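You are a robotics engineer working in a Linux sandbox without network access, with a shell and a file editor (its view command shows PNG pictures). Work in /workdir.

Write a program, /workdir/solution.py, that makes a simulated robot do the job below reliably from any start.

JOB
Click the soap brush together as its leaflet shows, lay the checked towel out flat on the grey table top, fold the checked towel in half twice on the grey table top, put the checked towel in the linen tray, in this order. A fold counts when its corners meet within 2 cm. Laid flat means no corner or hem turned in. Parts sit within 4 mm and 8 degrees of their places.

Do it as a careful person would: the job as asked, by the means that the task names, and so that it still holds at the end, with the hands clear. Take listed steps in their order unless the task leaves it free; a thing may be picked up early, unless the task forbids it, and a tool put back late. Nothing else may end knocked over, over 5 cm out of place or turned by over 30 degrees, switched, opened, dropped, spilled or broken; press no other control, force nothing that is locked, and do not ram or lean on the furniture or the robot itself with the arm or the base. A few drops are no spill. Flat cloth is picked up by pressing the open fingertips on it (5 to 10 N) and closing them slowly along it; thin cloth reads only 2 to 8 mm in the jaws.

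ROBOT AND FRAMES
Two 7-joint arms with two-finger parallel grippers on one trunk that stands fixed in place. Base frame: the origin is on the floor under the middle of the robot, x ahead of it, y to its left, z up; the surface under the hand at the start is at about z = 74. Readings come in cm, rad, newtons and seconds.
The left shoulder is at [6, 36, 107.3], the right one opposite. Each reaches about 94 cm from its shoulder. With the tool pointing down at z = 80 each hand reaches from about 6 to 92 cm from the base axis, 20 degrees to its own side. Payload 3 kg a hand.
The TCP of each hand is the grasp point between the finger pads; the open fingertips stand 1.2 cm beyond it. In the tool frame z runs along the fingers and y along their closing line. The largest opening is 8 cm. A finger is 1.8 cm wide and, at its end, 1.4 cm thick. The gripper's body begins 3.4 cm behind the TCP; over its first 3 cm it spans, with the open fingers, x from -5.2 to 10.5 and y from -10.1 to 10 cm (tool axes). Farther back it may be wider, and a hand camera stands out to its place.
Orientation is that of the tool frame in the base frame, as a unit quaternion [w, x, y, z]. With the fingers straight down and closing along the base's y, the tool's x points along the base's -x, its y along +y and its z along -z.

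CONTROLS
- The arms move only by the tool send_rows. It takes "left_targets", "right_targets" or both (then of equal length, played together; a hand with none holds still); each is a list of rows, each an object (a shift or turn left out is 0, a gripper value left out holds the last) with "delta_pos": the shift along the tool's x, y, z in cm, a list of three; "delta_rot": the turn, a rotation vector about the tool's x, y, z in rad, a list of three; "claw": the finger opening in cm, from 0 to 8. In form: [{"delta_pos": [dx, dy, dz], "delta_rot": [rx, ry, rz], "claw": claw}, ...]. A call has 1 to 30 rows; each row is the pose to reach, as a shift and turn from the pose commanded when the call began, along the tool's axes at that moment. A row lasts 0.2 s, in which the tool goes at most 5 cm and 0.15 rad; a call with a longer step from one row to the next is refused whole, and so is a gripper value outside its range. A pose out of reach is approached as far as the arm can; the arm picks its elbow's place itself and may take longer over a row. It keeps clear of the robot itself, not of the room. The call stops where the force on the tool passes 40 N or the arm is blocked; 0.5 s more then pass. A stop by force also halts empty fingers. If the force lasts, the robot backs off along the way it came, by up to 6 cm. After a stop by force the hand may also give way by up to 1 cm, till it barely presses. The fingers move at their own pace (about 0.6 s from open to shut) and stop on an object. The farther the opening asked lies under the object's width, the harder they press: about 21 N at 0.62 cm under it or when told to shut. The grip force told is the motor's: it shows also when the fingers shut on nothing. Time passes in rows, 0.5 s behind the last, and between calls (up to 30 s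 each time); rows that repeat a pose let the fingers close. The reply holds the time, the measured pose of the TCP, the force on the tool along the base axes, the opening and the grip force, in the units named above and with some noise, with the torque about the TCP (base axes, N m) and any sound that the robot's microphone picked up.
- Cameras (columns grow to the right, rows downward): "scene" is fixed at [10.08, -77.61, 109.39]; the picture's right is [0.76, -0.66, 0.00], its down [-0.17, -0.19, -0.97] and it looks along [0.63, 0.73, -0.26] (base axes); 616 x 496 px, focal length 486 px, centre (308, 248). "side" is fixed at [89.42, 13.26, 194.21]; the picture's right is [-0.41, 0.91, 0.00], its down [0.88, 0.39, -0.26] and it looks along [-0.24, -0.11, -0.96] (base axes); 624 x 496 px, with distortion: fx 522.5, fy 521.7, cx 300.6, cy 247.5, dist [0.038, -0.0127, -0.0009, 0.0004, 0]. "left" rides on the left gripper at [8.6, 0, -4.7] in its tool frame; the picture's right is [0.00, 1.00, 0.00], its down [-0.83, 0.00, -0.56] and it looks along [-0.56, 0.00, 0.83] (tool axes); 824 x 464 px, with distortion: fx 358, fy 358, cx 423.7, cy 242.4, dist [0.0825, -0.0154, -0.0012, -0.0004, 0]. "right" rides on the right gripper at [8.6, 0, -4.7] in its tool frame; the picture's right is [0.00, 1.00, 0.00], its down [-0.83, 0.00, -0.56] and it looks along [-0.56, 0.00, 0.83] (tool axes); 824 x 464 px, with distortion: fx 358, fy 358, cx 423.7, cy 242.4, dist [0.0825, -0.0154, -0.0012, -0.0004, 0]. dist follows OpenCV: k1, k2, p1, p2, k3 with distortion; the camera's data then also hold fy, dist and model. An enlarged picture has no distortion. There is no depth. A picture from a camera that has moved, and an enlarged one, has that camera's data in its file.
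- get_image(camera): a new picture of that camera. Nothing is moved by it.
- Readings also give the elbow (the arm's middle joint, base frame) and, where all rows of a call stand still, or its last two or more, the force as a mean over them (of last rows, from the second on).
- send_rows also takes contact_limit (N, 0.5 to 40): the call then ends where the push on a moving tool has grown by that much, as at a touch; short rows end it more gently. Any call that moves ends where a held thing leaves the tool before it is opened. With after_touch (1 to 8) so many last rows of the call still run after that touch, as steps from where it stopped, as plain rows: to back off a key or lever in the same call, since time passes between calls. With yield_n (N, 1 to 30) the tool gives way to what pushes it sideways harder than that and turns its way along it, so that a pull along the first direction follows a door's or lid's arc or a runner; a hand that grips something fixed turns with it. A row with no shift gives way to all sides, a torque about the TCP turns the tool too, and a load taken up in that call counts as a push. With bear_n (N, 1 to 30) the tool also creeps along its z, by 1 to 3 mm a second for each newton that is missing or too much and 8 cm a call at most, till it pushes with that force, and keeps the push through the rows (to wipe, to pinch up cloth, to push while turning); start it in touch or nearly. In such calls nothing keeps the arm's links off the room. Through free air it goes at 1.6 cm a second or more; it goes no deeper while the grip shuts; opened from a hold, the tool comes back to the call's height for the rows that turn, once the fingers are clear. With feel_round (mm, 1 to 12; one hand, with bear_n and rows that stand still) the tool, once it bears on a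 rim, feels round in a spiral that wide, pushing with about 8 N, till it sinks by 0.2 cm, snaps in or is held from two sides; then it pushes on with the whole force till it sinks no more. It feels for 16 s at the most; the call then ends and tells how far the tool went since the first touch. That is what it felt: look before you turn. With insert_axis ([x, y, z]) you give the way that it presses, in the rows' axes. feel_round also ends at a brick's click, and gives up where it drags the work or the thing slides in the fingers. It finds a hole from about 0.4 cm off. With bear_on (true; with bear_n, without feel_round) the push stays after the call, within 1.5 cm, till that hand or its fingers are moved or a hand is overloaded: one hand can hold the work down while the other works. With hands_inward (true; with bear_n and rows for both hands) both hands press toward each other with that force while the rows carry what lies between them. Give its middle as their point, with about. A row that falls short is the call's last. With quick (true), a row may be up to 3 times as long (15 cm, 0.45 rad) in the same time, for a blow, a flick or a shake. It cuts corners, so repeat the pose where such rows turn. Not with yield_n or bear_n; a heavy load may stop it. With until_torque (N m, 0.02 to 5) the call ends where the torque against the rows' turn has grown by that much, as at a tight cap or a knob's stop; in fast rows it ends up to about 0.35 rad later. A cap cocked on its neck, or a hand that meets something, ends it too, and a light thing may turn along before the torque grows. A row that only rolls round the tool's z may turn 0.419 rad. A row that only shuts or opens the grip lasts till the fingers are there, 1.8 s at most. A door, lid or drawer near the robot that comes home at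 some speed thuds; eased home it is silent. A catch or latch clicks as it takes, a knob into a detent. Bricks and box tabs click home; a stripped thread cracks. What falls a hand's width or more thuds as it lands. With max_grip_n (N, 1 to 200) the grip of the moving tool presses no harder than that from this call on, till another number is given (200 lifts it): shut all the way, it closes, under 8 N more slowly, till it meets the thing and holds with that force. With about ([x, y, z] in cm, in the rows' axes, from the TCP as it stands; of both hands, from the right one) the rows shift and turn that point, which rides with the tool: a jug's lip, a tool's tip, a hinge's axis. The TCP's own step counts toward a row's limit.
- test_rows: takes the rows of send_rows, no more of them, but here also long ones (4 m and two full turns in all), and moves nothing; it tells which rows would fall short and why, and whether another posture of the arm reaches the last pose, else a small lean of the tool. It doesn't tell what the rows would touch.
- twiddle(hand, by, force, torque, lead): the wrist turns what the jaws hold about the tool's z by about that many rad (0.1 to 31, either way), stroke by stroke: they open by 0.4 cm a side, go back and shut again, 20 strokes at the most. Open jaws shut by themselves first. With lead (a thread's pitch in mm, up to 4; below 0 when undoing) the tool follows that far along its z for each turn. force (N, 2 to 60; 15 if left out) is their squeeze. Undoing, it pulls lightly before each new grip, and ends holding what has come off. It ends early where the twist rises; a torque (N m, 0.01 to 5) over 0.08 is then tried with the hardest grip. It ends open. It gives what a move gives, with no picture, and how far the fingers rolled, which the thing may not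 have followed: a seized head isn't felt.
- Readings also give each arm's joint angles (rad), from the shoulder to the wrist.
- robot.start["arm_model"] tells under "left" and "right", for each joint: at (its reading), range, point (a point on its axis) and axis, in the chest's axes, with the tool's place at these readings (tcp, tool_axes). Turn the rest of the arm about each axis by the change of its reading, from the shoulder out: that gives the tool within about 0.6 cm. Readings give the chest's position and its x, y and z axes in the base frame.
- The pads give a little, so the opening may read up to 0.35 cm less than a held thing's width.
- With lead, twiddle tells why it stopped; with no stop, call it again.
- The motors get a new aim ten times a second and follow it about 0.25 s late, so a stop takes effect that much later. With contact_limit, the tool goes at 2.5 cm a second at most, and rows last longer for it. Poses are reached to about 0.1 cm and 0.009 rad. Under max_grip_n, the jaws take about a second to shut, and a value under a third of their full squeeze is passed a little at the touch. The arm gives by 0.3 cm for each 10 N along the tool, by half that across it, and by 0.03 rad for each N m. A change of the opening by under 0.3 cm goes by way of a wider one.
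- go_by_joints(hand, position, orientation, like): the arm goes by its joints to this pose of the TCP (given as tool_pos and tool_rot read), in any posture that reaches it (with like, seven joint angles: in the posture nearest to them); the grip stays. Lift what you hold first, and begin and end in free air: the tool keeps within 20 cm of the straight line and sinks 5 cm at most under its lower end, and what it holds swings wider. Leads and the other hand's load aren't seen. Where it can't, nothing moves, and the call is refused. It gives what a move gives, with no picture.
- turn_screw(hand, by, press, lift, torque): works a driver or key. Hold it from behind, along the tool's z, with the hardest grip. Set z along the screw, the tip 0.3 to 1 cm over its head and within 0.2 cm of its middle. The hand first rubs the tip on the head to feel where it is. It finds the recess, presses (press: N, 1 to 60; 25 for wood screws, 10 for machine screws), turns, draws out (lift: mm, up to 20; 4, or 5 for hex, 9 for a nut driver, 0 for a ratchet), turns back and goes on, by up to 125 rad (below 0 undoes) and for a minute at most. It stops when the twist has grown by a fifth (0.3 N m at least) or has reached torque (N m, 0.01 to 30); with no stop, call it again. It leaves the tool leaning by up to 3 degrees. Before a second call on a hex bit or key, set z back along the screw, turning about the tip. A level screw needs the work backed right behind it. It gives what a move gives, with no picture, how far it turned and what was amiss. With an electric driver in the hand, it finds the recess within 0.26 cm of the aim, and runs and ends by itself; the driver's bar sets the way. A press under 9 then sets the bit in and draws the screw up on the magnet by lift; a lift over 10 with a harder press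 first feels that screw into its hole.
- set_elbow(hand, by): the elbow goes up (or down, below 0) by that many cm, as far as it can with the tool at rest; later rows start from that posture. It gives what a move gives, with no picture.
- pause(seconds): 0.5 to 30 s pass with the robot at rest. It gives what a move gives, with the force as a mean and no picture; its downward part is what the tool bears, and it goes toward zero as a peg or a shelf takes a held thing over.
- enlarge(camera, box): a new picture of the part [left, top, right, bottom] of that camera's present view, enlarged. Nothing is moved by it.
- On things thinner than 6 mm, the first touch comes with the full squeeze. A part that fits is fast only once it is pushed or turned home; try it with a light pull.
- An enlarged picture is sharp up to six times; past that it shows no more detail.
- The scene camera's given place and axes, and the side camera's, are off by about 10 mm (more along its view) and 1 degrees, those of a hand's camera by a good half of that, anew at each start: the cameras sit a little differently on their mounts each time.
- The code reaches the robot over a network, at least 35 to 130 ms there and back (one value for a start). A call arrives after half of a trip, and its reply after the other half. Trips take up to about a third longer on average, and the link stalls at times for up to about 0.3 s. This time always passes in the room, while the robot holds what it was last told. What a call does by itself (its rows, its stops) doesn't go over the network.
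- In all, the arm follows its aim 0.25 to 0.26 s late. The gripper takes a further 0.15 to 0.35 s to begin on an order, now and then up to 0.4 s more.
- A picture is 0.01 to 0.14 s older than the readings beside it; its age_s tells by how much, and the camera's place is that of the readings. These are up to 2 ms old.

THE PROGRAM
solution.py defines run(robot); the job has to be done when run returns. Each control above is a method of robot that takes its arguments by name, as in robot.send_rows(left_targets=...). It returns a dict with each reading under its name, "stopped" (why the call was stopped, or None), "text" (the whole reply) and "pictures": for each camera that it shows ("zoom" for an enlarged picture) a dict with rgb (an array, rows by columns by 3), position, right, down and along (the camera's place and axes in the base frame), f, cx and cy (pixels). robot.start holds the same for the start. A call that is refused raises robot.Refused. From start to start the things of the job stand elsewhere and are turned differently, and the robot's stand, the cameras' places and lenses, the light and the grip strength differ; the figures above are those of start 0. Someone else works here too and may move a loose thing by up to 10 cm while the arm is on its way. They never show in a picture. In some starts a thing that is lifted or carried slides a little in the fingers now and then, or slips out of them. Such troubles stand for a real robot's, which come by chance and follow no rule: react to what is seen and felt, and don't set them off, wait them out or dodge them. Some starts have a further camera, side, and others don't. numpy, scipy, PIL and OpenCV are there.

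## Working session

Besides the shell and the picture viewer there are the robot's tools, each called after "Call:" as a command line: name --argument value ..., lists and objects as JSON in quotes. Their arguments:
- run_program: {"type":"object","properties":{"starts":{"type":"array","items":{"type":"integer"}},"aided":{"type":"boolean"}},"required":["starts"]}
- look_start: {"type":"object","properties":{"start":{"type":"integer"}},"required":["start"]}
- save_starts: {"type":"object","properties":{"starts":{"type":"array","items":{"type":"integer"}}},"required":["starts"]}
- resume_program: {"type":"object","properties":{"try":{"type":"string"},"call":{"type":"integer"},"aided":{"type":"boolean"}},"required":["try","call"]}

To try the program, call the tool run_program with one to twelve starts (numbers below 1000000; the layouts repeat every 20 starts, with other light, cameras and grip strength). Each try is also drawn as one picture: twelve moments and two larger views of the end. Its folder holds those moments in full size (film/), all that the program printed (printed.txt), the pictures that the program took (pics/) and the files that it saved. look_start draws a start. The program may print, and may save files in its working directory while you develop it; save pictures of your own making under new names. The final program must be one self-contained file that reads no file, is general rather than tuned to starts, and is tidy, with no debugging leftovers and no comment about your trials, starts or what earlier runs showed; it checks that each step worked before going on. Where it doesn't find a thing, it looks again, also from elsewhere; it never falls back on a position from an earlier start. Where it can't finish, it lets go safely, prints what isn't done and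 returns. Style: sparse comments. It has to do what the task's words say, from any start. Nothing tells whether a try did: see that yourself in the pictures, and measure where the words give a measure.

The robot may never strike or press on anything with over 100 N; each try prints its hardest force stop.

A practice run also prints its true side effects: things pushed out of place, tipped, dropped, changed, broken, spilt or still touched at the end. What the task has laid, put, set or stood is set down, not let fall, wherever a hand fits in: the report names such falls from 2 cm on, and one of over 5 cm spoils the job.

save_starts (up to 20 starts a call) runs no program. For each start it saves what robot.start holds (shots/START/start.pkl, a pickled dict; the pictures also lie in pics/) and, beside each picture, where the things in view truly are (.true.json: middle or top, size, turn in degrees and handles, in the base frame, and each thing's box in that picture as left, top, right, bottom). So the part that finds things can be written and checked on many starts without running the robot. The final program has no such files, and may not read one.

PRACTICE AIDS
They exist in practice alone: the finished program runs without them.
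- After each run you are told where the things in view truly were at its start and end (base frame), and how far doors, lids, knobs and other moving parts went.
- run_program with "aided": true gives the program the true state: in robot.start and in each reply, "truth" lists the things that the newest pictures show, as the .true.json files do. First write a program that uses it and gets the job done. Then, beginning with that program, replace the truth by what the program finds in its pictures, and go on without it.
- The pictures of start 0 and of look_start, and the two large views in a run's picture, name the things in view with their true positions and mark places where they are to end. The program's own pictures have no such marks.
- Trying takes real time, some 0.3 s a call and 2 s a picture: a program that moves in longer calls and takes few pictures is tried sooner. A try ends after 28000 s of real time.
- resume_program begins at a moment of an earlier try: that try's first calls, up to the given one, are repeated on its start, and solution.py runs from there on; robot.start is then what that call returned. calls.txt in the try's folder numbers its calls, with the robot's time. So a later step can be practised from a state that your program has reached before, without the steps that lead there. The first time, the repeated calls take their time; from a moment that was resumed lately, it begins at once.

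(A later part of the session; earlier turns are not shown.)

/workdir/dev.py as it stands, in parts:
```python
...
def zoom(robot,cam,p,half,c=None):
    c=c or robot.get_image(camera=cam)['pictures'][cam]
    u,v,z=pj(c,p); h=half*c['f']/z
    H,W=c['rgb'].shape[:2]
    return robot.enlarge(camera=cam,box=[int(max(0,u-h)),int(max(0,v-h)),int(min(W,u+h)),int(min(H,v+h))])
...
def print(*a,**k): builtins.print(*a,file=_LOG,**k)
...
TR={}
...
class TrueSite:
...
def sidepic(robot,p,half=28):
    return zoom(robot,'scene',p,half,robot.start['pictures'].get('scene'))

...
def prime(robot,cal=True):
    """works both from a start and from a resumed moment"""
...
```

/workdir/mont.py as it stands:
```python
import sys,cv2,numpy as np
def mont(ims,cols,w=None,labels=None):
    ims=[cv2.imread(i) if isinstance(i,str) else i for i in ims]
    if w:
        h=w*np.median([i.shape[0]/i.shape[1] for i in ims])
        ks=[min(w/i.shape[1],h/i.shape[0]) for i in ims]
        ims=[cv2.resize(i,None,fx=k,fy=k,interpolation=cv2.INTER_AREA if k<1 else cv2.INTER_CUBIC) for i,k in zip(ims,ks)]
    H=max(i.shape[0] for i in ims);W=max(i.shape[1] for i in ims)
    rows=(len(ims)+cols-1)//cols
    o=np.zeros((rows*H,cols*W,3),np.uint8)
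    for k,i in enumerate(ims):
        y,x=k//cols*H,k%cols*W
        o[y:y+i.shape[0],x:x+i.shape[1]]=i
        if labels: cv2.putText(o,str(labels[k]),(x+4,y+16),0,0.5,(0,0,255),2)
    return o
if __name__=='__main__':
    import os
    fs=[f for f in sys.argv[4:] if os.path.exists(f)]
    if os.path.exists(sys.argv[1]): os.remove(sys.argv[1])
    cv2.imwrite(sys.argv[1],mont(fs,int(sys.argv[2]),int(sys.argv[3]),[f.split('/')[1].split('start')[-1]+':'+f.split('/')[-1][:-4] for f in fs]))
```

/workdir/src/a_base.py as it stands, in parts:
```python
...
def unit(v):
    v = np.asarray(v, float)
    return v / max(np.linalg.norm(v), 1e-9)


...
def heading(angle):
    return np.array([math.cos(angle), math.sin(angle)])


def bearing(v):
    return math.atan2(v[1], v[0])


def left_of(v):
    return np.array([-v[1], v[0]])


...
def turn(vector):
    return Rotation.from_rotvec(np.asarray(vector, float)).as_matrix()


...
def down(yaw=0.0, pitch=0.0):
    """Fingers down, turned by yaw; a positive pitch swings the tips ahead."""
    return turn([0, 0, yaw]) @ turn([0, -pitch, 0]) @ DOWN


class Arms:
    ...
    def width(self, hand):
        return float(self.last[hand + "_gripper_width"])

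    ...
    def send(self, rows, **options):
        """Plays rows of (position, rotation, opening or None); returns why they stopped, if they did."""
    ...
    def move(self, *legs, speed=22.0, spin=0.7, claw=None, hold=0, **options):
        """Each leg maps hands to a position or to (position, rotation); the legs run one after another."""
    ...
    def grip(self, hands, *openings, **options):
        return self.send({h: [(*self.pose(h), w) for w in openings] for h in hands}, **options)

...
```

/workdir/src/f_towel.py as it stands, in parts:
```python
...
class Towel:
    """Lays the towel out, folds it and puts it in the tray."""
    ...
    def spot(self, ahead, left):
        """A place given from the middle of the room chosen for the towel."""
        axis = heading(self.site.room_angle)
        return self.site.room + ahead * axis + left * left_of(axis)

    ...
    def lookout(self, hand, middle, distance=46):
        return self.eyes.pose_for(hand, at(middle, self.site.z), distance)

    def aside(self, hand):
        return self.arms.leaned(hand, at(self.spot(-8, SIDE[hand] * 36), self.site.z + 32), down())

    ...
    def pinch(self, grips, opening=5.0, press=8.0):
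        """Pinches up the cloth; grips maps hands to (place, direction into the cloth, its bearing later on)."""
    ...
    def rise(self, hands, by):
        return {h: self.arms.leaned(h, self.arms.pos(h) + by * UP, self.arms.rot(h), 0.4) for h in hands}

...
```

```bash
cd /workdir && grep -vE 'shift|pinch [lr]:.*w[45]' runs/010_start36/log.txt | cut -c1-160 ; python3 mont.py v/a.jpg 3 560 $(ls runs/010_start36/d/*plan.jpg | tail -3)
```

```text
1 [75|59.3] prime l:[52.5,28.5,79.2] w0.25 g20 F[0,-1,0] r:[64.2,-1.2,108.4] w4.07 g0 F[1,0,1]
     truth ([[70.1,17.9,74.1],[52.4,29.3,76.2],[76.3,-4.2,74.1],[47.0,-20.0,75.1]],0.56)
room [65.45  5.  ]
7 [89|66.9] shut<pinch r:[73.0,-3.4,75.4] w0.23 g21 F[-1,1,8]
8 [95|70.7] lay l:[52.6,18.0,107.1] w0.25 g21 F[0,0,1] r:[52.5,-13.0,106.9] w0.23 g21 F[0,0,0]
9 [98|73.0] stretch<lay l:[52.5,21.4,107.2] w0.25 g21 F[1,-1,0] r:[52.4,-16.4,106.9] w0.23 g21 F[0,2,0] touch
10 [107|77.8] lay l:[77.4,21.0,77.2] w0.25 g21 F[0,0,1] r:[77.5,-16.2,77.1] w0.23 g21 F[-1,1,0]
11 [109|79.6] release<lay l:[77.4,21.0,77.2] w5.02 g0 F[0,0,0] r:[77.5,-16.1,77.1] w5.0 g0 F[0,1,0]
12 [112|83.2] lay l:[57.4,38.4,106.0] w5.02 g0 F[0,0,0] r:[61.4,2.5,112.0] w8.01 g0 F[0,1,0]
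     truth ([[50.2,24.8,74.1],[78.8,25.4,74.1],[80.8,-19.3,74.1],[48.6,-19.5,76.1]],0.92)
     truth ([[56.1,47.6,76.5],[77.0,49.7,74.1],[83.1,5.5,74.4],[50.1,10.2,74.1]],0.8)
27 [153|117.0] shut<pinch l:[54.5,19.8,83.4] w0.0 g15 F[0,-1,0] r:[54.9,10.1,87.4] w0.01 g16 F[0,0,0] stops so far: 1
28 [155|122.0] lay l:[78.6,22.4,107.1] w0.0 g15 F[1,0,1] r:[78.2,-8.3,107.4] w0.01 g16 F[0,0,0] stops so far: 1
Traceback (most recent call last):
  File "<string>", line 128, in run
  File "solution.py", line 17, in run
    C=T.lay(-1)
  File "/workdir/src/f_towel.py", line 137, in lay
    self.carry(self.rise(HANDS, 10), self.both(-way * 4, 27, 30, slant), self.both(-way * 13, 31, 32, slant))
    ~~~~~~~~~~^^^^^^^^^^^^^^^^^^^^^^^^^^^^^^^^^^^^^^^^^^^^^^^^^^^^^^^^^^^^^^^^^^^^^^^^^^^^^^^^^^^^^^^^^^^^^^^
  File "/workdir/src/f_towel.py", line 42, in carry
    raise Lost(stopped)
<run_path>.Lost: None
```

View /workdir/v/a.jpg

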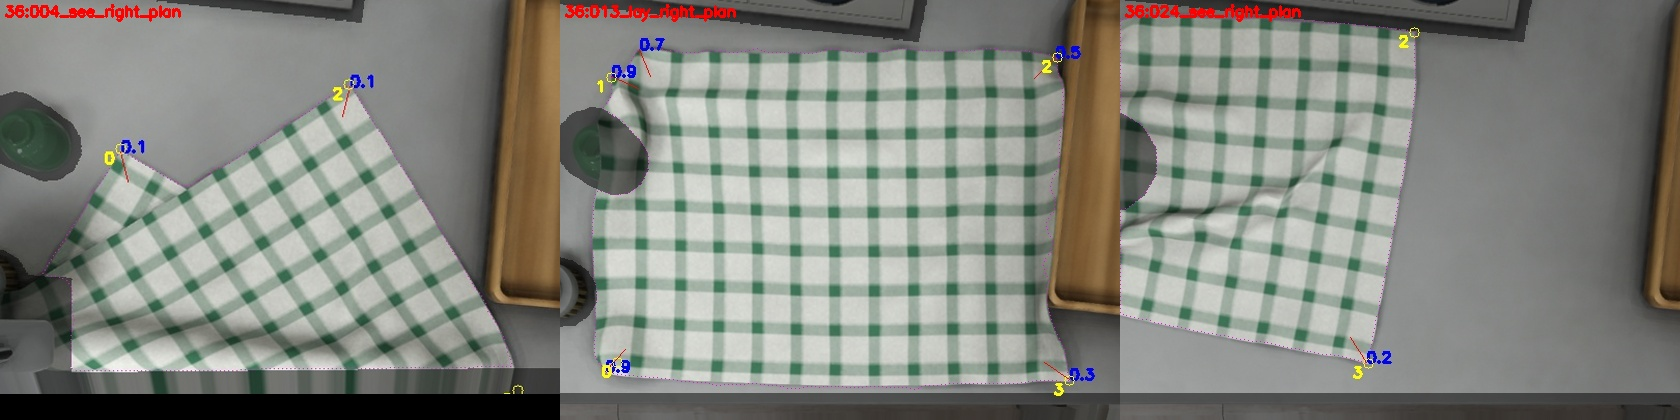

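```bash
cd /workdir && tail -7 runs/010_start36/calls.txt | cut -c1-150; sed -i 's/^LONG, SHORT = .*/LONG, SHORT = 47.0, 33.3/' src/e_cloth.py
cat > solution.py <<'E'
exec(open('/workdir/dev.py').read())
@guarded
def run(robot):
    R,A,E=prime(robot); S=TrueSite(); T=Towel(A,E,S); S.room[:]=66,7.5
    S.bodies=lambda:[]
    T.pinch({'right':(np.array([66.5,12]),np.array([0,1.]),math.pi/2)})
    A.go('right',[66.5,10,77],[66,-12.5,76.0],speed=12); A.go('right',[66,-12.5,75.6]); A.grip(['right'],0,5,5,bear_n=4)
    A.move(T.rise(['right'],10),{'right':T.lookout('right',S.room,50)},claw={'right':8},hold=1)
    p=np.array(TR['brush dish']['centre']); g=p[:2]+[-3.7,0]
    A.go('left',(at(g,90),down(-1.57)),at(g,76.2),claw=4); A.grip(['left'],0,max_grip_n=25); A.go('left',at(g,77.5),at(g+[-11,2],77.5),at(g+[-11,2],76.2),speed=10); A.grip(['left'],4); A.go('left',at(g+[-11,2],100))
    C=T.see('right',T.spot(0,0),(21,28))
E
```

```text
59 106.8 s send_rows
60 108.3 s send_rows
61 108.4 s enlarge
62 112.9 s send_rows
63 115.0 s send_rows
64 117.0 s send_rows
65 122.0 s send_rows
```

Call:
resume_program --try "010_start36" --call 61 --aided true

```text
start 36: the program ran to its end; ended at 140 s after 16 calls; force stops 0; side effects: none; picture: runs/011_start36/film.png
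truly, at the start (base frame, cm): brush dish middle [70.4, 36.5, 75.0], turned -102.0 degrees; bristle head middle [57.2, 30.4, 76.1], turned -48.0 degrees; brush seal middle [81.8, 43.0, 74.9], turned -111.0 degrees; soap chamber middle [70.4, 25.1, 76.2], turned 56.0 degrees; push top middle [51.4, 44.2, 74.9], turned -26.0 degrees; checked towel middle [67.7, -0.6, 75.9], its own corners [[59.9, 7.8, 74.1], [69.4, 3.6, 74.1], [71.4, 5.4, 74.1], [60.2, -8.5, 75.6]], 21% lying open; grey table top top [77.7, 5.2, 74.0], turned -90.0 degrees; linen tray top [69.7, -29.5, 74.6], turned -95.0 degrees
truly, at the end (base frame, cm): brush dish middle [59.1, 38.6, 75.0], turned -124.0 degrees; bristle head middle [60.1, 48.2, 76.1], turned -6.0 degrees; brush seal middle [81.8, 42.9, 74.9], turned -109.0 degrees; soap chamber middle [71.9, 48.3, 76.2], turned 56.0 degrees; push top middle [51.4, 44.2, 74.9], turned -26.0 degrees; checked towel middle [66.6, 5.9, 74.2], its own corners [[49.5, 29.1, 74.1], [82.1, 29.5, 74.3], [82.8, -17.3, 74.3], [50.8, -17.5, 74.1]], 95% lying open; grey table top top [77.7, 5.2, 74.0], turned -90.0 degrees; linen tray top [69.9, -29.9, 74.6], turned -96.0 degrees; ring rest middle [81.8, 43.0, 74.3], turned -111.0 degrees
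```

```bash
cd /workdir && tail -12 runs/011_start36/log.txt | cut -c1-160 ; tail -1 runs/011_start36/calls.txt; python3 mont.py v/a.jpg 1 1000 $(ls runs/011_start36/d/*plan.jpg | tail -1)
```

```text
5 [90|114.1] pinch r:[66.5,12.0,75.7] w5.02 g0 F[0,0,0]
6 [100|120.3] shut<pinch r:[66.6,12.0,75.4] w0.31 g3 F[0,-1,8]
7 [106|123.4]  r:[66.0,-12.5,75.5] w0.23 g21 F[0,1,0]
8 [107|124.2]  r:[66.1,-12.5,75.6] w0.23 g21 F[1,1,0]
9 [110|126.0]  r:[66.0,-12.5,75.4] w4.96 g0 F[0,-1,1]
10 [111|129.4]  r:[56.7,7.3,115.4] w7.98 g0 F[2,0,0]
11 [113|133.2]  l:[66.6,36.5,76.2] w4.03 g0 F[-2,1,4]
12 [114|134.6]  l:[66.6,36.4,76.2] w1.42 g21 F[1,-1,1]
13 [116|136.8]  l:[55.7,38.5,76.2] w1.42 g21 F[-1,-1,-1]
14 [117|138.0]  l:[55.7,38.5,76.3] w4.04 g0 F[0,0,0]
15 [119|139.8]  l:[55.7,38.5,99.9] w4.04 g0 F[0,0,-1]
     truth ([[49.5,29.1,74.1],[82.1,29.5,74.3],[82.8,-17.3,74.3],[50.8,-17.5,74.1]],0.95)
77 139.9 s enlarge
```

View /workdir/v/a.jpg

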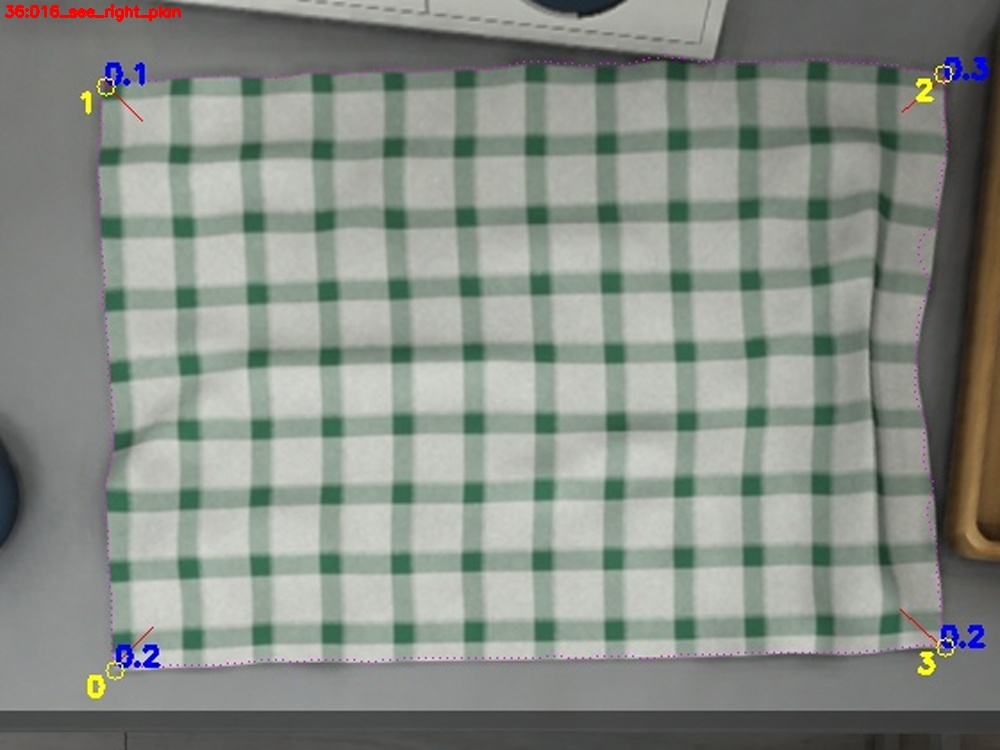

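```bash
cd /workdir && cat >> dev.py <<'E'
def own(R):
    R.get_image(camera='scene'); return np.array(TR['checked towel']['own_corners'])
def variant():
    n=int(open('/workdir/cache/n').read()); open('/workdir/cache/n','w').write(str(n+1)); print('VARIANT',n); return n
E
echo 0 > cache/n
cat > solution.py <<'E'
exec(open('/workdir/dev.py').read())
@guarded
def run(robot):
    R,A,E=prime(robot); SHOW.clear()
    # along short, along long, yaw for right hand, opening, pitch
    for name,a,b,yaw,op,pitch in [('H4',1.2,2.6,0,4,0),('H3',1.2,2.0,0,3,0),('H4p',1.4,2.6,0,4,0.6),('D4',2.1,2.1,0.785,4,0),('D3',1.7,1.7,0.785,3,0),('B4',1.85,1.85,-0.785,4,0),('C3',1.55,1.55,-0.785,3,0),('F5',1.6,1.6,0.785,6,0)]:
        C=own(R)[:,:2]; P={}
        for h,(i,j,k) in (('left',(0,1,3)),('right',(3,2,0))):
            r=down(-SIDE[h]*yaw,pitch); g=C[i]+a*unit(C[j]-C[i])+b*unit(C[k]-C[i])
            P[h]=(at(g,74+0.9*abs(r[2,0]))-TIP*r[:,2],r)
        A.move({h:(p+9*UP,r) for h,(p,r) in P.items()},{h:(p+1.6*UP,r) for h,(p,r) in P.items()},claw=dict.fromkeys(HANDS,op))
        A.move({h:(p+0.5*UP,r) for h,(p,r) in P.items()},contact_limit=4)
        A.grip(HANDS,op,op,0,0,bear_n=8,max_grip_n=25); w=[A.width(h) for h in HANDS]
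        A.move({h:(p+[2,0,5],r) for h,(p,r) in P.items()})
        sidepic(R,P['right'][0]+[2,0,3],8); C2=np.array(TR['checked towel']['own_corners'])
        print('RES',name,w,[A.width(h) for h in HANDS],C2[0]-A.pos('left'),C2[3]-A.pos('right'))
        A.move({h:(p+[-0.3,0,0.6],r) for h,(p,r) in P.items()}); A.grip(HANDS,op+1)
        A.move({h:(p+[0,0,6],r) for h,(p,r) in P.items()})
    print('RES',own(R))
E
```

```text
(no output)
```

Call:
resume_program --try "011_start36" --call 77 --aided true

```text
start 36: the program ran to its end; ended at 266 s after 84 calls; force stops 0; side effects: none; picture: runs/012_start36/film.png
truly, at the start (base frame, cm): brush dish middle [70.4, 36.5, 75.0], turned -102.0 degrees; bristle head middle [57.2, 30.4, 76.1], turned -48.0 degrees; brush seal middle [81.8, 43.0, 74.9], turned -111.0 degrees; soap chamber middle [70.4, 25.1, 76.2], turned 56.0 degrees; push top middle [51.4, 44.2, 74.9], turned -26.0 degrees; checked towel middle [67.7, -0.6, 75.9], its own corners [[59.9, 7.8, 74.1], [69.4, 3.6, 74.1], [71.4, 5.4, 74.1], [60.2, -8.5, 75.6]], 21% lying open; grey table top top [77.7, 5.2, 74.0], turned -90.0 degrees; linen tray top [69.7, -29.5, 74.6], turned -95.0 degrees
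truly, at the end (base frame, cm): brush dish middle [59.1, 38.6, 75.0], turned -124.0 degrees; bristle head middle [60.1, 48.2, 76.1], turned -6.0 degrees; brush seal middle [81.8, 42.9, 74.9], turned -109.0 degrees; soap chamber middle [71.9, 48.3, 76.2], turned 56.0 degrees; push top middle [51.4, 44.2, 74.9], turned -26.0 degrees; checked towel middle [60.6, 3.8, 74.2], its own corners [[43.0, 25.2, 72.2], [75.1, 27.9, 74.3], [77.1, -19.1, 74.2], [47.6, -16.8, 74.2]], 90% lying open; grey table top top [77.7, 5.2, 74.0], turned -90.0 degrees; linen tray top [70.2, -30.1, 74.6], turned -96.0 degrees; linen tray middle [70.2, -30.1, 75.4], turned -96.0 degrees; ring rest middle [81.8, 43.0, 74.3], turned -111.0 degrees
```

```bash
cd /workdir && grep -A3 -E 'Trace' runs/012_start36/log.txt; grep -E 'RES' runs/012_start36/log.txt | cut -c1-160 ; tail -3 runs/012_start36/log.txt; python3 mont.py v/a.jpg 4 330 runs/012_start36/d/*sidepic*.png
```

```text
RES H4 [0.26, 0.73] [0.26, 0.8] [-1.3   0.14 -2.78] [-2.27 -0.57 -2.36]
RES H3 [0.35, 0.3] [0.38, 0.3] [-1.24  0.69 -2.23] [-1.2  -0.35 -2.76]
RES H4p [0.17, 0.67] [0.17, 0.45] [-0.6   0.02 -1.67] [ 0.09 -0.51 -2.65]
RES D4 [0.37, 0.56] [0.35, 0.55] [-1.86  2.33 -0.04] [-0.24 -2.62 -2.26]
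RES D3 [0.26, 0.4] [0.24, 0.02] [-1.73  1.74 -0.24] [-3.23 -3.07 -4.42]
RES B4 [0.39, 0.37] [0.02, 0.32] [-3.49  2.06 -3.11] [-0.47 -0.49 -2.92]
RES C3 [0.15, 0.25] [0.03, 0.25] [-4.07  0.47 -4.24] [-0.17 -0.54 -2.21]
RES F5 [0.24, 0.52] [0.24, 0.23] [-2.42  0.93 -1.49] [-2.36  0.14 -2.11]
RES [[ 43.   25.2  72.2]
 [ 75.1  27.9  74.3]
 [ 77.1 -19.1  74.2]
 [ 47.6 -16.8  74.2]]
```

View /workdir/v/a.jpg

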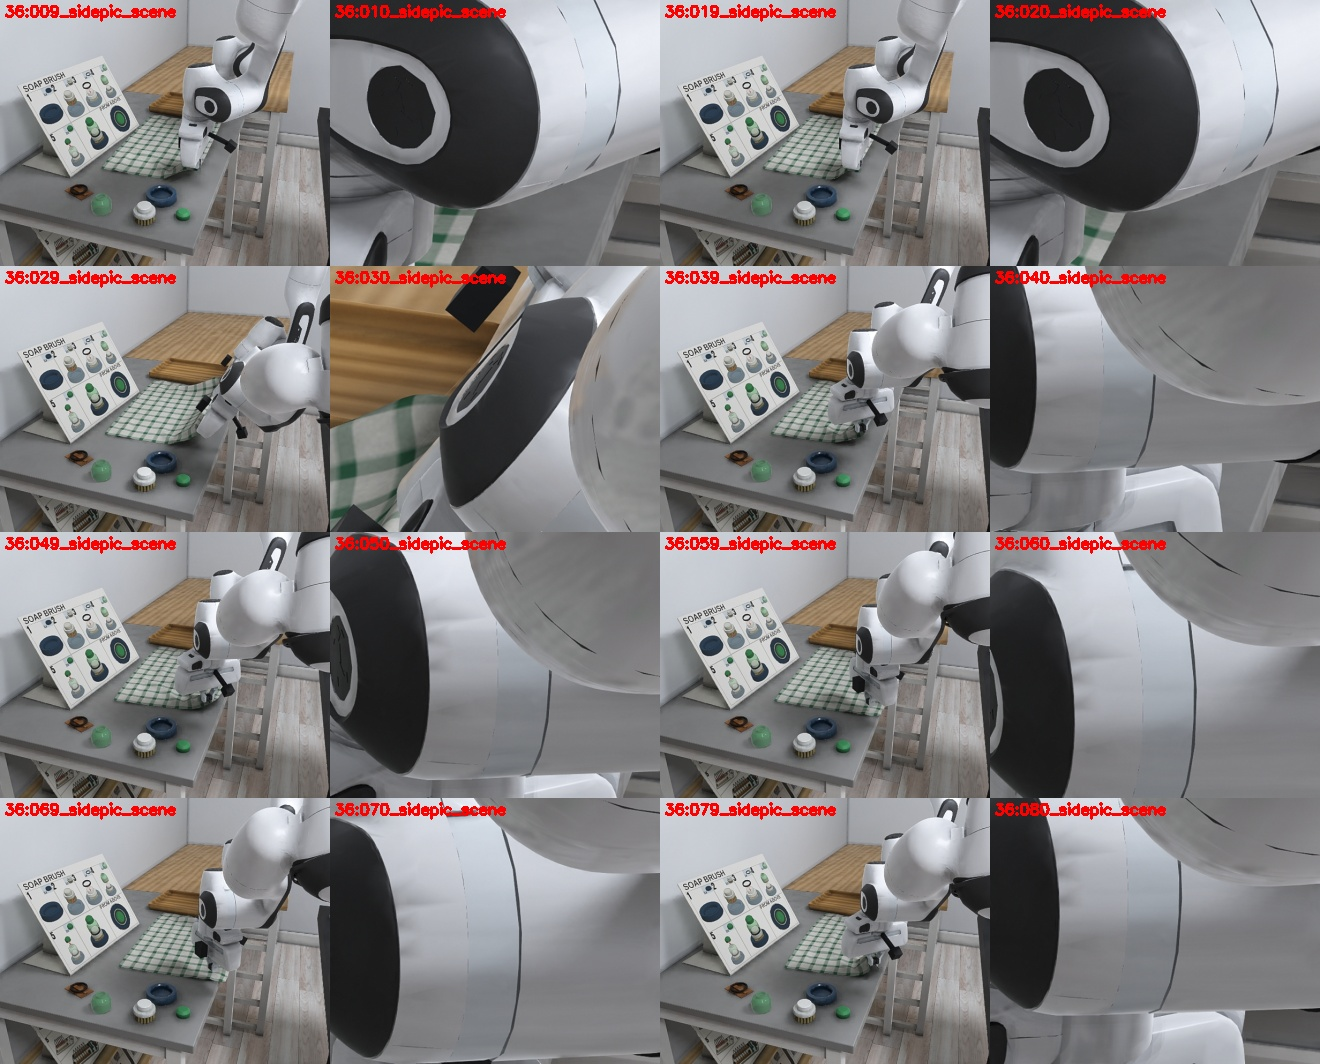

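```bash
cd /workdir && cat > solution.py <<'E'
exec(open('/workdir/dev.py').read())
def tip(g,h,r): return (at(g,74+h+0.9*abs(r[2,0]))-TIP*r[:,2],r)
def pinch(A,P,op,hover=1.6,press=8):
    A.move({h:(p+9*UP,r) for h,(p,r) in P.items()},{h:(p+hover*UP,r) for h,(p,r) in P.items()},claw=dict.fromkeys(P,op))
    A.move({h:(p+0.5*UP,r) for h,(p,r) in P.items()},contact_limit=4)
    A.grip(P,op,op,0,0,bear_n=press,max_grip_n=25)
@guarded
def run(robot):
    R,A,E=prime(robot); S=TrueSite(); T=Towel(A,E,S); S.room[:]=66,7.5; S.bodies=lambda:[]
    sc=R.get_image(camera='scene')['pictures']['scene']; v=variant()
    def check(c,half):
        A.move(T.rise(HANDS,8),{'left':T.aside('left'),'right':T.lookout('right',c,40)},claw={'right':8},hold=1); T.see('right',c,half)
        return np.array(TR['checked towel']['own_corners'])[:,:2]
    C=np.array(TR['checked towel']['own_corners'])[:,:2]
    ax=unit(C[1]+C[2]-C[0]-C[3]); lf=left_of(ax); yaw=bearing(ax)
    far={'left':C[1],'right':C[2]}; near={'left':C[0],'right':C[3]}
    g={h:far[h]-1.3*ax-SIDE[h]*2.6*lf for h in HANDS}; e={h:near[h]+1.0*ax-SIDE[h]*3.2*lf for h in HANDS}
    pinch(A,{h:tip(g[h],0,down(yaw)) for h in HANDS},4)
    pit=[0.6,0.0][v%2]
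    A.move(*({h:tip(g[h]+k*(e[h]-g[h])-SIDE[h]*0.6*(1-k)*lf,z,down(yaw,pit*k)) for h in HANDS} for k,z in [(0.12,4.5),(0.4,12),(0.6,12),(0.9,5),(1,2)]),speed=15)
    zoom(R,'scene',A.pos('left'),14,sc)
    A.grip(HANDS,5)
    C=check([59,6],(14,28))
    print('RES fold1',C[1]-C[0],C[2]-C[3])
    a=(C[0]+C[1])/2+8*ax; b=(C[2]+C[3])/2+8*ax; g=a-1.6*lf; e=b+1.3*lf; op=[6,8][v%2]
    A.go('right',T.aside('right'))
    pinch(A,{'left':tip(g,0,down(yaw-1.5708))},op,3)
    A.go('left',*(tip(g+k*(e-g),z,down(yaw-1.5708,-0.6*k)) for k,z in [(0.1,5),(0.4,18),(0.6,18)]),speed=15)
    zoom(R,'scene',A.pos('left')-8*UP,18,sc)
    A.go('left',*(tip(g+k*(e-g),z,down(yaw-1.5708,-0.6*k)) for k,z in [(0.9,7),(1,2.5)]),speed=15)
    A.grip(['left'],op)
    C=check([59,-4],(14,20))
    print('RES fold2',C[1]-C[0],C[2]-C[3],C[0]-C[3],C[1]-C[2])
    g=C.mean(0)+8*ax+20.3*lf
    pinch(A,{'right':tip(g,0,down(yaw-1.5708))},8,4,10)
    t=TR['linen tray']; c=np.array(t.get('top',t.get('centre'))[:2]); ty=math.radians(t['yaw']+90); u=heading(ty)
    A.go('right',tip(g-4*lf,8,A.rot('right')),tip(g-16*lf,22,A.rot('right')),tip(g-18*lf,27,A.rot('right')),tip(c+11*u,27,down(ty)),speed=15,hold=3)
    zoom(R,'scene',A.pos('right')-10*UP,20,sc)
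    A.go('right',*(tip(c+s*u,z,down(ty)) for s,z in [(11,22),(7,19),(-1,11),(-7,4),(-9,1.5)]),speed=12)
    A.grip(['right'],8)
    C=check(c,(18,18))
    print('RES tray',C[1]-C[0],C[2]-C[3],C[0]-C[3],C[1]-C[2])
E
```

```text
(no output)
```

Call:
resume_program --try "011_start36" --call 77 --aided true

```text
start 36: the program ran to its end; ended at 206 s after 31 calls; force stops 1, the hardest at 40 N; side effects: none; picture: runs/013_start36/film.png
truly, at the start (base frame, cm): brush dish middle [70.4, 36.5, 75.0], turned -102.0 degrees; bristle head middle [57.2, 30.4, 76.1], turned -48.0 degrees; brush seal middle [81.8, 43.0, 74.9], turned -111.0 degrees; soap chamber middle [70.4, 25.1, 76.2], turned 56.0 degrees; push top middle [51.4, 44.2, 74.9], turned -26.0 degrees; checked towel middle [67.7, -0.6, 75.9], its own corners [[59.9, 7.8, 74.1], [69.4, 3.6, 74.1], [71.4, 5.4, 74.1], [60.2, -8.5, 75.6]], 21% lying open; grey table top top [77.7, 5.2, 74.0], turned -90.0 degrees; linen tray top [69.7, -29.5, 74.6], turned -95.0 degrees
truly, at the end (base frame, cm): brush dish middle [59.1, 38.6, 75.0], turned -124.0 degrees; bristle head middle [60.1, 48.2, 76.1], turned -6.0 degrees; brush seal middle [81.8, 42.9, 74.9], turned -109.0 degrees; soap chamber middle [71.9, 48.3, 76.2], turned 56.0 degrees; push top middle [51.4, 44.2, 74.9], turned -26.0 degrees; checked towel middle [58.2, -3.5, 74.9], its own corners [[63.0, 3.0, 74.5], [55.6, 4.2, 75.8], [54.6, -13.3, 75.0], [51.3, -16.7, 74.1]], 22% lying open; grey table top top [77.7, 5.2, 74.0], turned -90.0 degrees; linen tray top [69.9, -29.9, 74.6], turned -96.0 degrees; linen tray middle [69.9, -29.9, 75.4], turned -96.0 degrees; ring rest middle [81.8, 43.0, 74.3], turned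 -111.0 degrees
```

Call:
resume_program --try "011_start36" --call 77 --aided true

```text
start 36: the program ran to its end; ended at 205 s after 31 calls; force stops 1, the hardest at 40 N; side effects: none; picture: runs/014_start36/film.png
truly, at the start (base frame, cm): brush dish middle [70.4, 36.5, 75.0], turned -102.0 degrees; bristle head middle [57.2, 30.4, 76.1], turned -48.0 degrees; brush seal middle [81.8, 43.0, 74.9], turned -111.0 degrees; soap chamber middle [70.4, 25.1, 76.2], turned 56.0 degrees; push top middle [51.4, 44.2, 74.9], turned -26.0 degrees; checked towel middle [67.7, -0.6, 75.9], its own corners [[59.9, 7.8, 74.1], [69.4, 3.6, 74.1], [71.4, 5.4, 74.1], [60.2, -8.5, 75.6]], 21% lying open; grey table top top [77.7, 5.2, 74.0], turned -90.0 degrees; linen tray top [69.7, -29.5, 74.6], turned -95.0 degrees
truly, at the end (base frame, cm): brush dish middle [59.1, 38.6, 75.0], turned -124.0 degrees; bristle head middle [60.1, 48.2, 76.1], turned -6.0 degrees; brush seal middle [81.8, 42.9, 74.9], turned -109.0 degrees; soap chamber middle [71.9, 48.3, 76.2], turned 56.0 degrees; push top middle [51.4, 44.2, 74.9], turned -26.0 degrees; checked towel middle [57.4, -4.9, 75.2], its own corners [[59.2, 2.8, 77.0], [53.4, 0.2, 76.2], [52.8, -16.3, 74.4], [50.3, -17.3, 74.1]], 21% lying open; grey table top top [77.7, 5.2, 74.0], turned -90.0 degrees; linen tray top [69.9, -29.9, 74.6], turned -96.0 degrees; linen tray middle [69.9, -29.9, 75.4], turned -96.0 degrees; ring rest middle [81.8, 43.0, 74.3], turned -111.0 degrees
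```

```bash
cd /workdir && for r in 013 014; do grep -E 'RES|pinch.*w[01]|Err|reach|stopped' runs/${r}_start36/log.txt | cut -c1-160 ; done; python3 mont.py v/a.jpg 6 300 $(ls runs/01[34]_start36/d/*{zoom*.png,plan.jpg})
```

```text
7 [11|149.7] pinch l:[80.9,26.2,75.4] w0.26 g21 F[0,-11,8] r:[81.4,-14.0,75.4] w0.27 g21 F[0,10,8]
RES fold1 [ 6.7 -0.3] [3.3 2.9]
16 [44|174.8] pinch l:[58.2,27.2,75.5] w0.77 g9 F[-1,0,8]
19 [57|179.3]  l:[59.7,-3.1,89.0] w0.71 g7 F[0,0,0] left hand out of reach, approached as far as the arm can: row 3 (row 3: the arm would meet the other arm; sh
RES fold2 [-7.4  1.2] [3.3 3.4] [11.7 19.7] [ 1.  17.5]
25 [67|192.5] pinch r:[63.9,14.7,75.2] w7.65 g0 F[0,0,0] stops so far: 1, the hardest at 40 N stopped in row 3 (right hand): the force on the tool passed its li
RES tray [-7.4  1.2] [3.3 3.4] [11.7 19.7] [ 1.  17.5]
7 [15|152.6] pinch l:[80.9,26.3,75.4] w0.71 g7 F[1,-9,7] r:[81.5,-14.1,75.4] w0.27 g21 F[0,10,8]
RES fold1 [ 5.5 -1.3] [2.4 1. ]
16 [44|173.3] pinch l:[58.0,27.1,75.5] w1.52 g21 F[-1,0,9]
19 [54|177.8]  l:[59.2,-3.5,89.3] w1.52 g21 F[0,0,-1] left hand out of reach, approached as far as the arm can: row 3 (row 3: the arm would meet the other arm; 
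RES fold2 [-5.8 -2.6] [2.5 1. ] [ 8.9 20.1] [ 0.6 16.5]
25 [63|191.1] pinch r:[61.8,12.7,75.4] w6.17 g2 F[0,1,0] stops so far: 1, the hardest at 40 N stopped in row 3 (right hand): the force on the tool passed its li
RES tray [-5.8 -2.6] [2.5 1. ] [ 8.9 20.1] [ 0.6 16.5]
```

View /workdir/v/a.jpg

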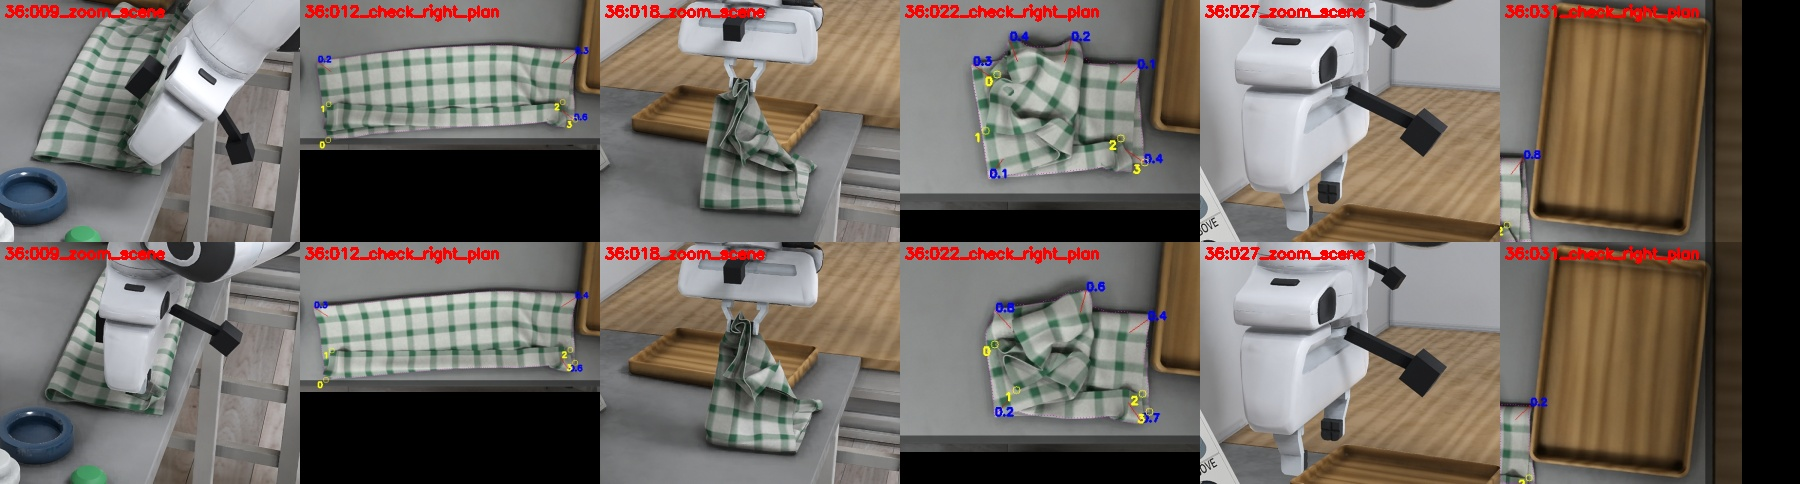

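```bash
cd /workdir && grep -E '^2[3-5] ' runs/01[34]_start36/log.txt | cut -c20-260; echo 0 > cache/n; cat > solution.py <<'E'
exec(open('/workdir/dev.py').read())
def tip(g,h,r): return (at(g,74+h+0.9*abs(r[2,0]))-TIP*r[:,2],r)
def pinch(A,P,op,hover=1.6,press=8,ease=None):
    A.move({h:(p+9*UP,r) for h,(p,r) in P.items()},{h:(p+hover*UP,r) for h,(p,r) in P.items()},claw=dict.fromkeys(P,op))
    A.move({h:(p+0.5*UP,r) for h,(p,r) in P.items()},contact_limit=4)
    A.send({h:[(A.pos(h)+k*at(ease[h] if ease else (0,0),0),A.rot(h),w) for k,w in((0,op),(0,op),(0.5,op),(1,op),(1,0),(1,0))] for h in P},bear_n=press,max_grip_n=25)
@guarded
def run(robot):
    R,A,E=prime(robot); S=TrueSite(); T=Towel(A,E,S); S.room[:]=66,7.5; S.bodies=lambda:[]
    sc=R.get_image(camera='scene')['pictures']['scene']; v=variant()
    def check(c,half):
        A.move(T.rise(HANDS,8),{'left':T.aside('left'),'right':T.lookout('right',c,40)},claw={'right':8},hold=1); T.see('right',c,half)
        return np.array(TR['checked towel']['own_corners'])[:,:2]
    C=np.array(TR['checked towel']['own_corners'])[:,:2]
    ax=unit(C[1]+C[2]-C[0]-C[3]); lf=left_of(ax); yaw=bearing(ax)
    far={'left':C[1],'right':C[2]}; near={'left':C[0],'right':C[3]}
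    a,b,y0,y1,pit,ease=[(2.0,2.0,0.785,2.356,0.4,1.4),(2.5,1.3,1.571,1.571,0.3,0),(1.1,2.3,0,-2.6,0.3,2)][v%3]
    if y0: y0-=math.pi; y1-=math.pi
    if v%3==0: y0,y1=-0.785,-2.356
    rot=lambda h,k: turn(-pit*k*at(lf,0))@down(yaw+SIDE[h]*(y0+k*(y1-y0)))
    g={h:far[h]-a*ax-SIDE[h]*b*lf for h in HANDS}; e={h:near[h]+(a+[0.5,1,0][v%3])*ax-SIDE[h]*b*lf for h in HANDS}
    pinch(A,{h:tip(g[h],0,rot(h,0)) for h in HANDS},4,ease={h:-SIDE[h]*ease*lf for h in HANDS})
    A.move(*({h:tip(g[h]+k*(e[h]-g[h])-SIDE[h]*ease*0.8*lf,z,rot(h,k)) for h in HANDS} for k,z in [(0.12,4.5),(0.4,12),(0.6,12),(0.9,5),(1,1.8)]),speed=15)
    zoom(R,'scene',A.pos('left'),10,sc)
    A.grip(HANDS,4)
    A.move({h:A.pos(h)-7*at(ax,-0.1) for h in HANDS},speed=10)
    C=check([59,6],(14,28))
    print('RES fold1',C[1]-C[0],C[2]-C[3])
    a=C[0]+8*ax; b=C[3]+8*ax; op=[5,6,5][v%3]; g=a-(op/2+0.8)*lf; e=b+(op/2+2)*lf
    A.go('right',(np.array([45,-52,105]),down()))
    pinch(A,{'left':tip(g,0,down(yaw))},op,3)
    rot=lambda k: turn(0.3*k*at(ax,0))@down(yaw)
    A.go('left',*(tip(g+k*(e-g),z,rot(k)) for k,z in [(0.1,5),(0.4,16),(0.6,16)]),speed=15)
    zoom(R,'scene',A.pos('left')-8*UP,14,sc)
    A.go('left',*(tip(g+k*(e-g),z,rot(k)) for k,z in [(0.9,7),(1,2.8)]),speed=15)
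    A.grip(['left'],op)
    A.go('left',A.pos('left')-8*at(lf,-0.1),speed=10)
    C=check([59,-4],(14,20))
    print('RES fold2',C[1]-C[0],C[2]-C[3],C[0]-C[3],C[1]-C[2])
E
```

```text
g.txt:23 [65|189.2] pinch r:[64.0,14.6,79.1] w7.96 g0 F[0,0,0]
g.txt:24 [67|191.1] pinch r:[63.9,14.6,75.6] w7.96 g0 F[1,0,0]
g.txt:25 [67|192.5] pinch r:[63.9,14.7,75.2] w7.65 g0 F[0,0,0] stops so far: 1, the hardest at 40 N stopped in row 3 (right hand): the force on the tool passed its limit at 40 N (the readings are from after the
g.txt:23 [62|187.7] pinch r:[61.8,12.7,79.1] w7.98 g0 F[1,0,-1]
g.txt:24 [62|189.6] pinch r:[61.7,12.6,75.6] w7.98 g0 F[0,0,0]
g.txt:25 [63|191.1] pinch r:[61.8,12.7,75.4] w6.17 g2 F[0,1,0] stops so far: 1, the hardest at 40 N stopped in row 3 (right hand): the force on the tool passed its limit at 40 N (the readings are from after the
```

Call:
resume_program --try "011_start36" --call 77 --aided true

```text
start 36: the program ran to its end; ended at 188 s after 24 calls; force stops 0; side effects: none; picture: runs/015_start36/film.png
truly, at the start (base frame, cm): brush dish middle [70.4, 36.5, 75.0], turned -102.0 degrees; bristle head middle [57.2, 30.4, 76.1], turned -48.0 degrees; brush seal middle [81.8, 43.0, 74.9], turned -111.0 degrees; soap chamber middle [70.4, 25.1, 76.2], turned 56.0 degrees; push top middle [51.4, 44.2, 74.9], turned -26.0 degrees; checked towel middle [67.7, -0.6, 75.9], its own corners [[59.9, 7.8, 74.1], [69.4, 3.6, 74.1], [71.4, 5.4, 74.1], [60.2, -8.5, 75.6]], 21% lying open; grey table top top [77.7, 5.2, 74.0], turned -90.0 degrees; linen tray top [69.7, -29.5, 74.6], turned -95.0 degrees
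truly, at the end (base frame, cm): brush dish middle [59.1, 38.6, 75.0], turned -124.0 degrees; bristle head middle [60.1, 48.2, 76.1], turned -6.0 degrees; brush seal middle [81.8, 42.9, 74.9], turned -109.0 degrees; soap chamber middle [71.9, 48.3, 76.2], turned 56.0 degrees; push top middle [51.4, 44.2, 74.9], turned -26.0 degrees; checked towel middle [57.6, -6.9, 74.8], its own corners [[51.0, -10.8, 74.3], [56.1, -15.1, 78.1], [56.9, -16.4, 74.4], [50.7, -16.5, 74.1]], 21% lying open; grey table top top [77.7, 5.2, 74.0], turned -90.0 degrees; linen tray top [70.9, -32.8, 74.6], turned -90.0 degrees; ring rest middle [81.8, 43.0, 74.3], turned -111.0 degrees; linen tray middle [70.9, -32.8, 75.4], turned -90.0 degrees; soap brush leaflet middle [95.3, 15.5, 87.3], turned -96.0 degrees
```

Call:
resume_program --try "011_start36" --call 77 --aided true

```text
start 36: the program ran to its end; ended at 192 s after 24 calls; force stops 0; side effects: none; picture: runs/016_start36/film.png
truly, at the start (base frame, cm): brush dish middle [70.4, 36.5, 75.0], turned -102.0 degrees; bristle head middle [57.2, 30.4, 76.1], turned -48.0 degrees; brush seal middle [81.8, 43.0, 74.9], turned -111.0 degrees; soap chamber middle [70.4, 25.1, 76.2], turned 56.0 degrees; push top middle [51.4, 44.2, 74.9], turned -26.0 degrees; checked towel middle [67.7, -0.6, 75.9], its own corners [[59.9, 7.8, 74.1], [69.4, 3.6, 74.1], [71.4, 5.4, 74.1], [60.2, -8.5, 75.6]], 21% lying open; grey table top top [77.7, 5.2, 74.0], turned -90.0 degrees; linen tray top [69.7, -29.5, 74.6], turned -95.0 degrees
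truly, at the end (base frame, cm): brush dish middle [59.1, 38.6, 75.0], turned -124.0 degrees; bristle head middle [60.1, 48.2, 76.1], turned -6.0 degrees; brush seal middle [81.8, 42.9, 74.9], turned -109.0 degrees; soap chamber middle [71.9, 48.3, 76.2], turned 56.0 degrees; push top middle [51.4, 44.2, 74.9], turned -26.0 degrees; checked towel middle [62.5, -0.7, 74.8], its own corners [[42.8, 5.3, 73.3], [63.3, -10.7, 76.5], [84.5, -5.5, 74.2], [53.8, -16.5, 74.1]], 46% lying open; grey table top top [77.7, 5.2, 74.0], turned -90.0 degrees; linen tray top [69.7, -31.3, 74.6], turned -93.0 degrees; ring rest middle [81.8, 43.0, 74.3], turned -111.0 degrees; linen tray middle [69.7, -31.3, 75.4], turned -93.0 degrees; soap brush leaflet middle [95.3, 15.5, 87.3], turned -96.0 degrees
```

Call:
resume_program --try "011_start36" --call 77 --aided true

```text
start 36: the program ran to its end; ended at 190 s after 24 calls; force stops 0; side effects: none; picture: runs/017_start36/film.png
truly, at the start (base frame, cm): brush dish middle [70.4, 36.5, 75.0], turned -102.0 degrees; bristle head middle [57.2, 30.4, 76.1], turned -48.0 degrees; brush seal middle [81.8, 43.0, 74.9], turned -111.0 degrees; soap chamber middle [70.4, 25.1, 76.2], turned 56.0 degrees; push top middle [51.4, 44.2, 74.9], turned -26.0 degrees; checked towel middle [67.7, -0.6, 75.9], its own corners [[59.9, 7.8, 74.1], [69.4, 3.6, 74.1], [71.4, 5.4, 74.1], [60.2, -8.5, 75.6]], 21% lying open; grey table top top [77.7, 5.2, 74.0], turned -90.0 degrees; linen tray top [69.7, -29.5, 74.6], turned -95.0 degrees
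truly, at the end (base frame, cm): brush dish middle [59.1, 38.6, 75.0], turned -124.0 degrees; bristle head middle [60.1, 48.2, 76.1], turned -6.0 degrees; brush seal middle [81.8, 42.9, 74.9], turned -109.0 degrees; soap chamber middle [71.9, 48.3, 76.2], turned 56.0 degrees; push top middle [51.4, 44.2, 74.9], turned -26.0 degrees; checked towel middle [56.2, -3.5, 75.0], its own corners [[52.7, 4.9, 75.8], [55.6, -18.6, 74.3], [53.1, -11.8, 76.0], [49.8, -15.4, 74.1]], 24% lying open; grey table top top [77.7, 5.2, 74.0], turned -90.0 degrees; linen tray top [71.1, -33.4, 74.6], turned -89.0 degrees; ring rest middle [81.8, 43.0, 74.3], turned -111.0 degrees; linen tray middle [71.1, -33.4, 75.4], turned -89.0 degrees; soap brush leaflet middle [95.3, 15.5, 87.3], turned -96.0 degrees
```

```bash
cd /workdir && for r in 015 016 017; do grep -E 'RES|pinch.*w[01]|Err|reach|stopped' runs/${r}_start36/log.txt | cut -c1-160 ; done; python3 mont.py v/a.jpg 4 420 $(ls runs/01[567]_start36/d/*{zoom*.png,plan.jpg})
```

```text
7 [16|152.5] pinch l:[80.2,26.1,75.4] w0.35 g6 F[1,0,7] r:[80.8,-13.8,75.4] w0.29 g6 F[1,0,6]
RES fold1 [ 5.5 -3.9] [5.6 2.1]
17 [45|174.3] pinch l:[56.9,25.6,75.5] w1.11 g21 F[0,0,7]
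22 [63|182.2]  l:[59.0,-17.9,78.4] w4.92 g0 F[1,0,0] left hand out of reach, approached as far as the arm can: row 3 (row 3: the arm is stretched; short by 0.3 
RES fold2 [ 5.1 -4.3] [6.2 0.1] [0.3 5.7] [-0.8  1.3]
7 [17|154.1] pinch l:[79.7,28.1,75.4] w0.42 g3 F[-1,-1,7] r:[80.4,-15.9,75.4] w0.01 g17 F[-1,1,8]
RES fold1 [9.5 0. ] [30.5 11. ]
17 [60|179.3] pinch l:[52.8,26.4,75.4] w0.31 g5 F[0,0,8]
22 [79|187.2]  l:[61.8,-15.4,78.3] w6.0 g0 F[0,0,0] left hand out of reach, approached as far as the arm can: row 3 (row 3: the arm is stretched; short by 1.2 c
RES fold2 [ 20.5 -16. ] [30.7 11. ] [-11.   21.8] [-21.2  -5.2]
7 [15|152.7] pinch l:[81.1,25.1,75.4] w0.35 g7 F[-1,-1,7] r:[81.7,-12.8,75.4] w0.33 g4 F[1,1,8]
RES fold1 [ 4.  -5.1] [2.8 4. ]
17 [47|176.9] pinch l:[56.8,26.7,75.5] w1.02 g20 F[0,0,7]
22 [65|184.9]  l:[57.8,-18.8,78.5] w5.0 g0 F[0,1,-1] left hand out of reach, approached as far as the arm can: row 5 (row 5: the arm is stretched; short by 1.6 
RES fold2 [  2.9 -23.5] [3.3 3.6] [ 2.9 20.3] [ 2.5 -6.8]
```

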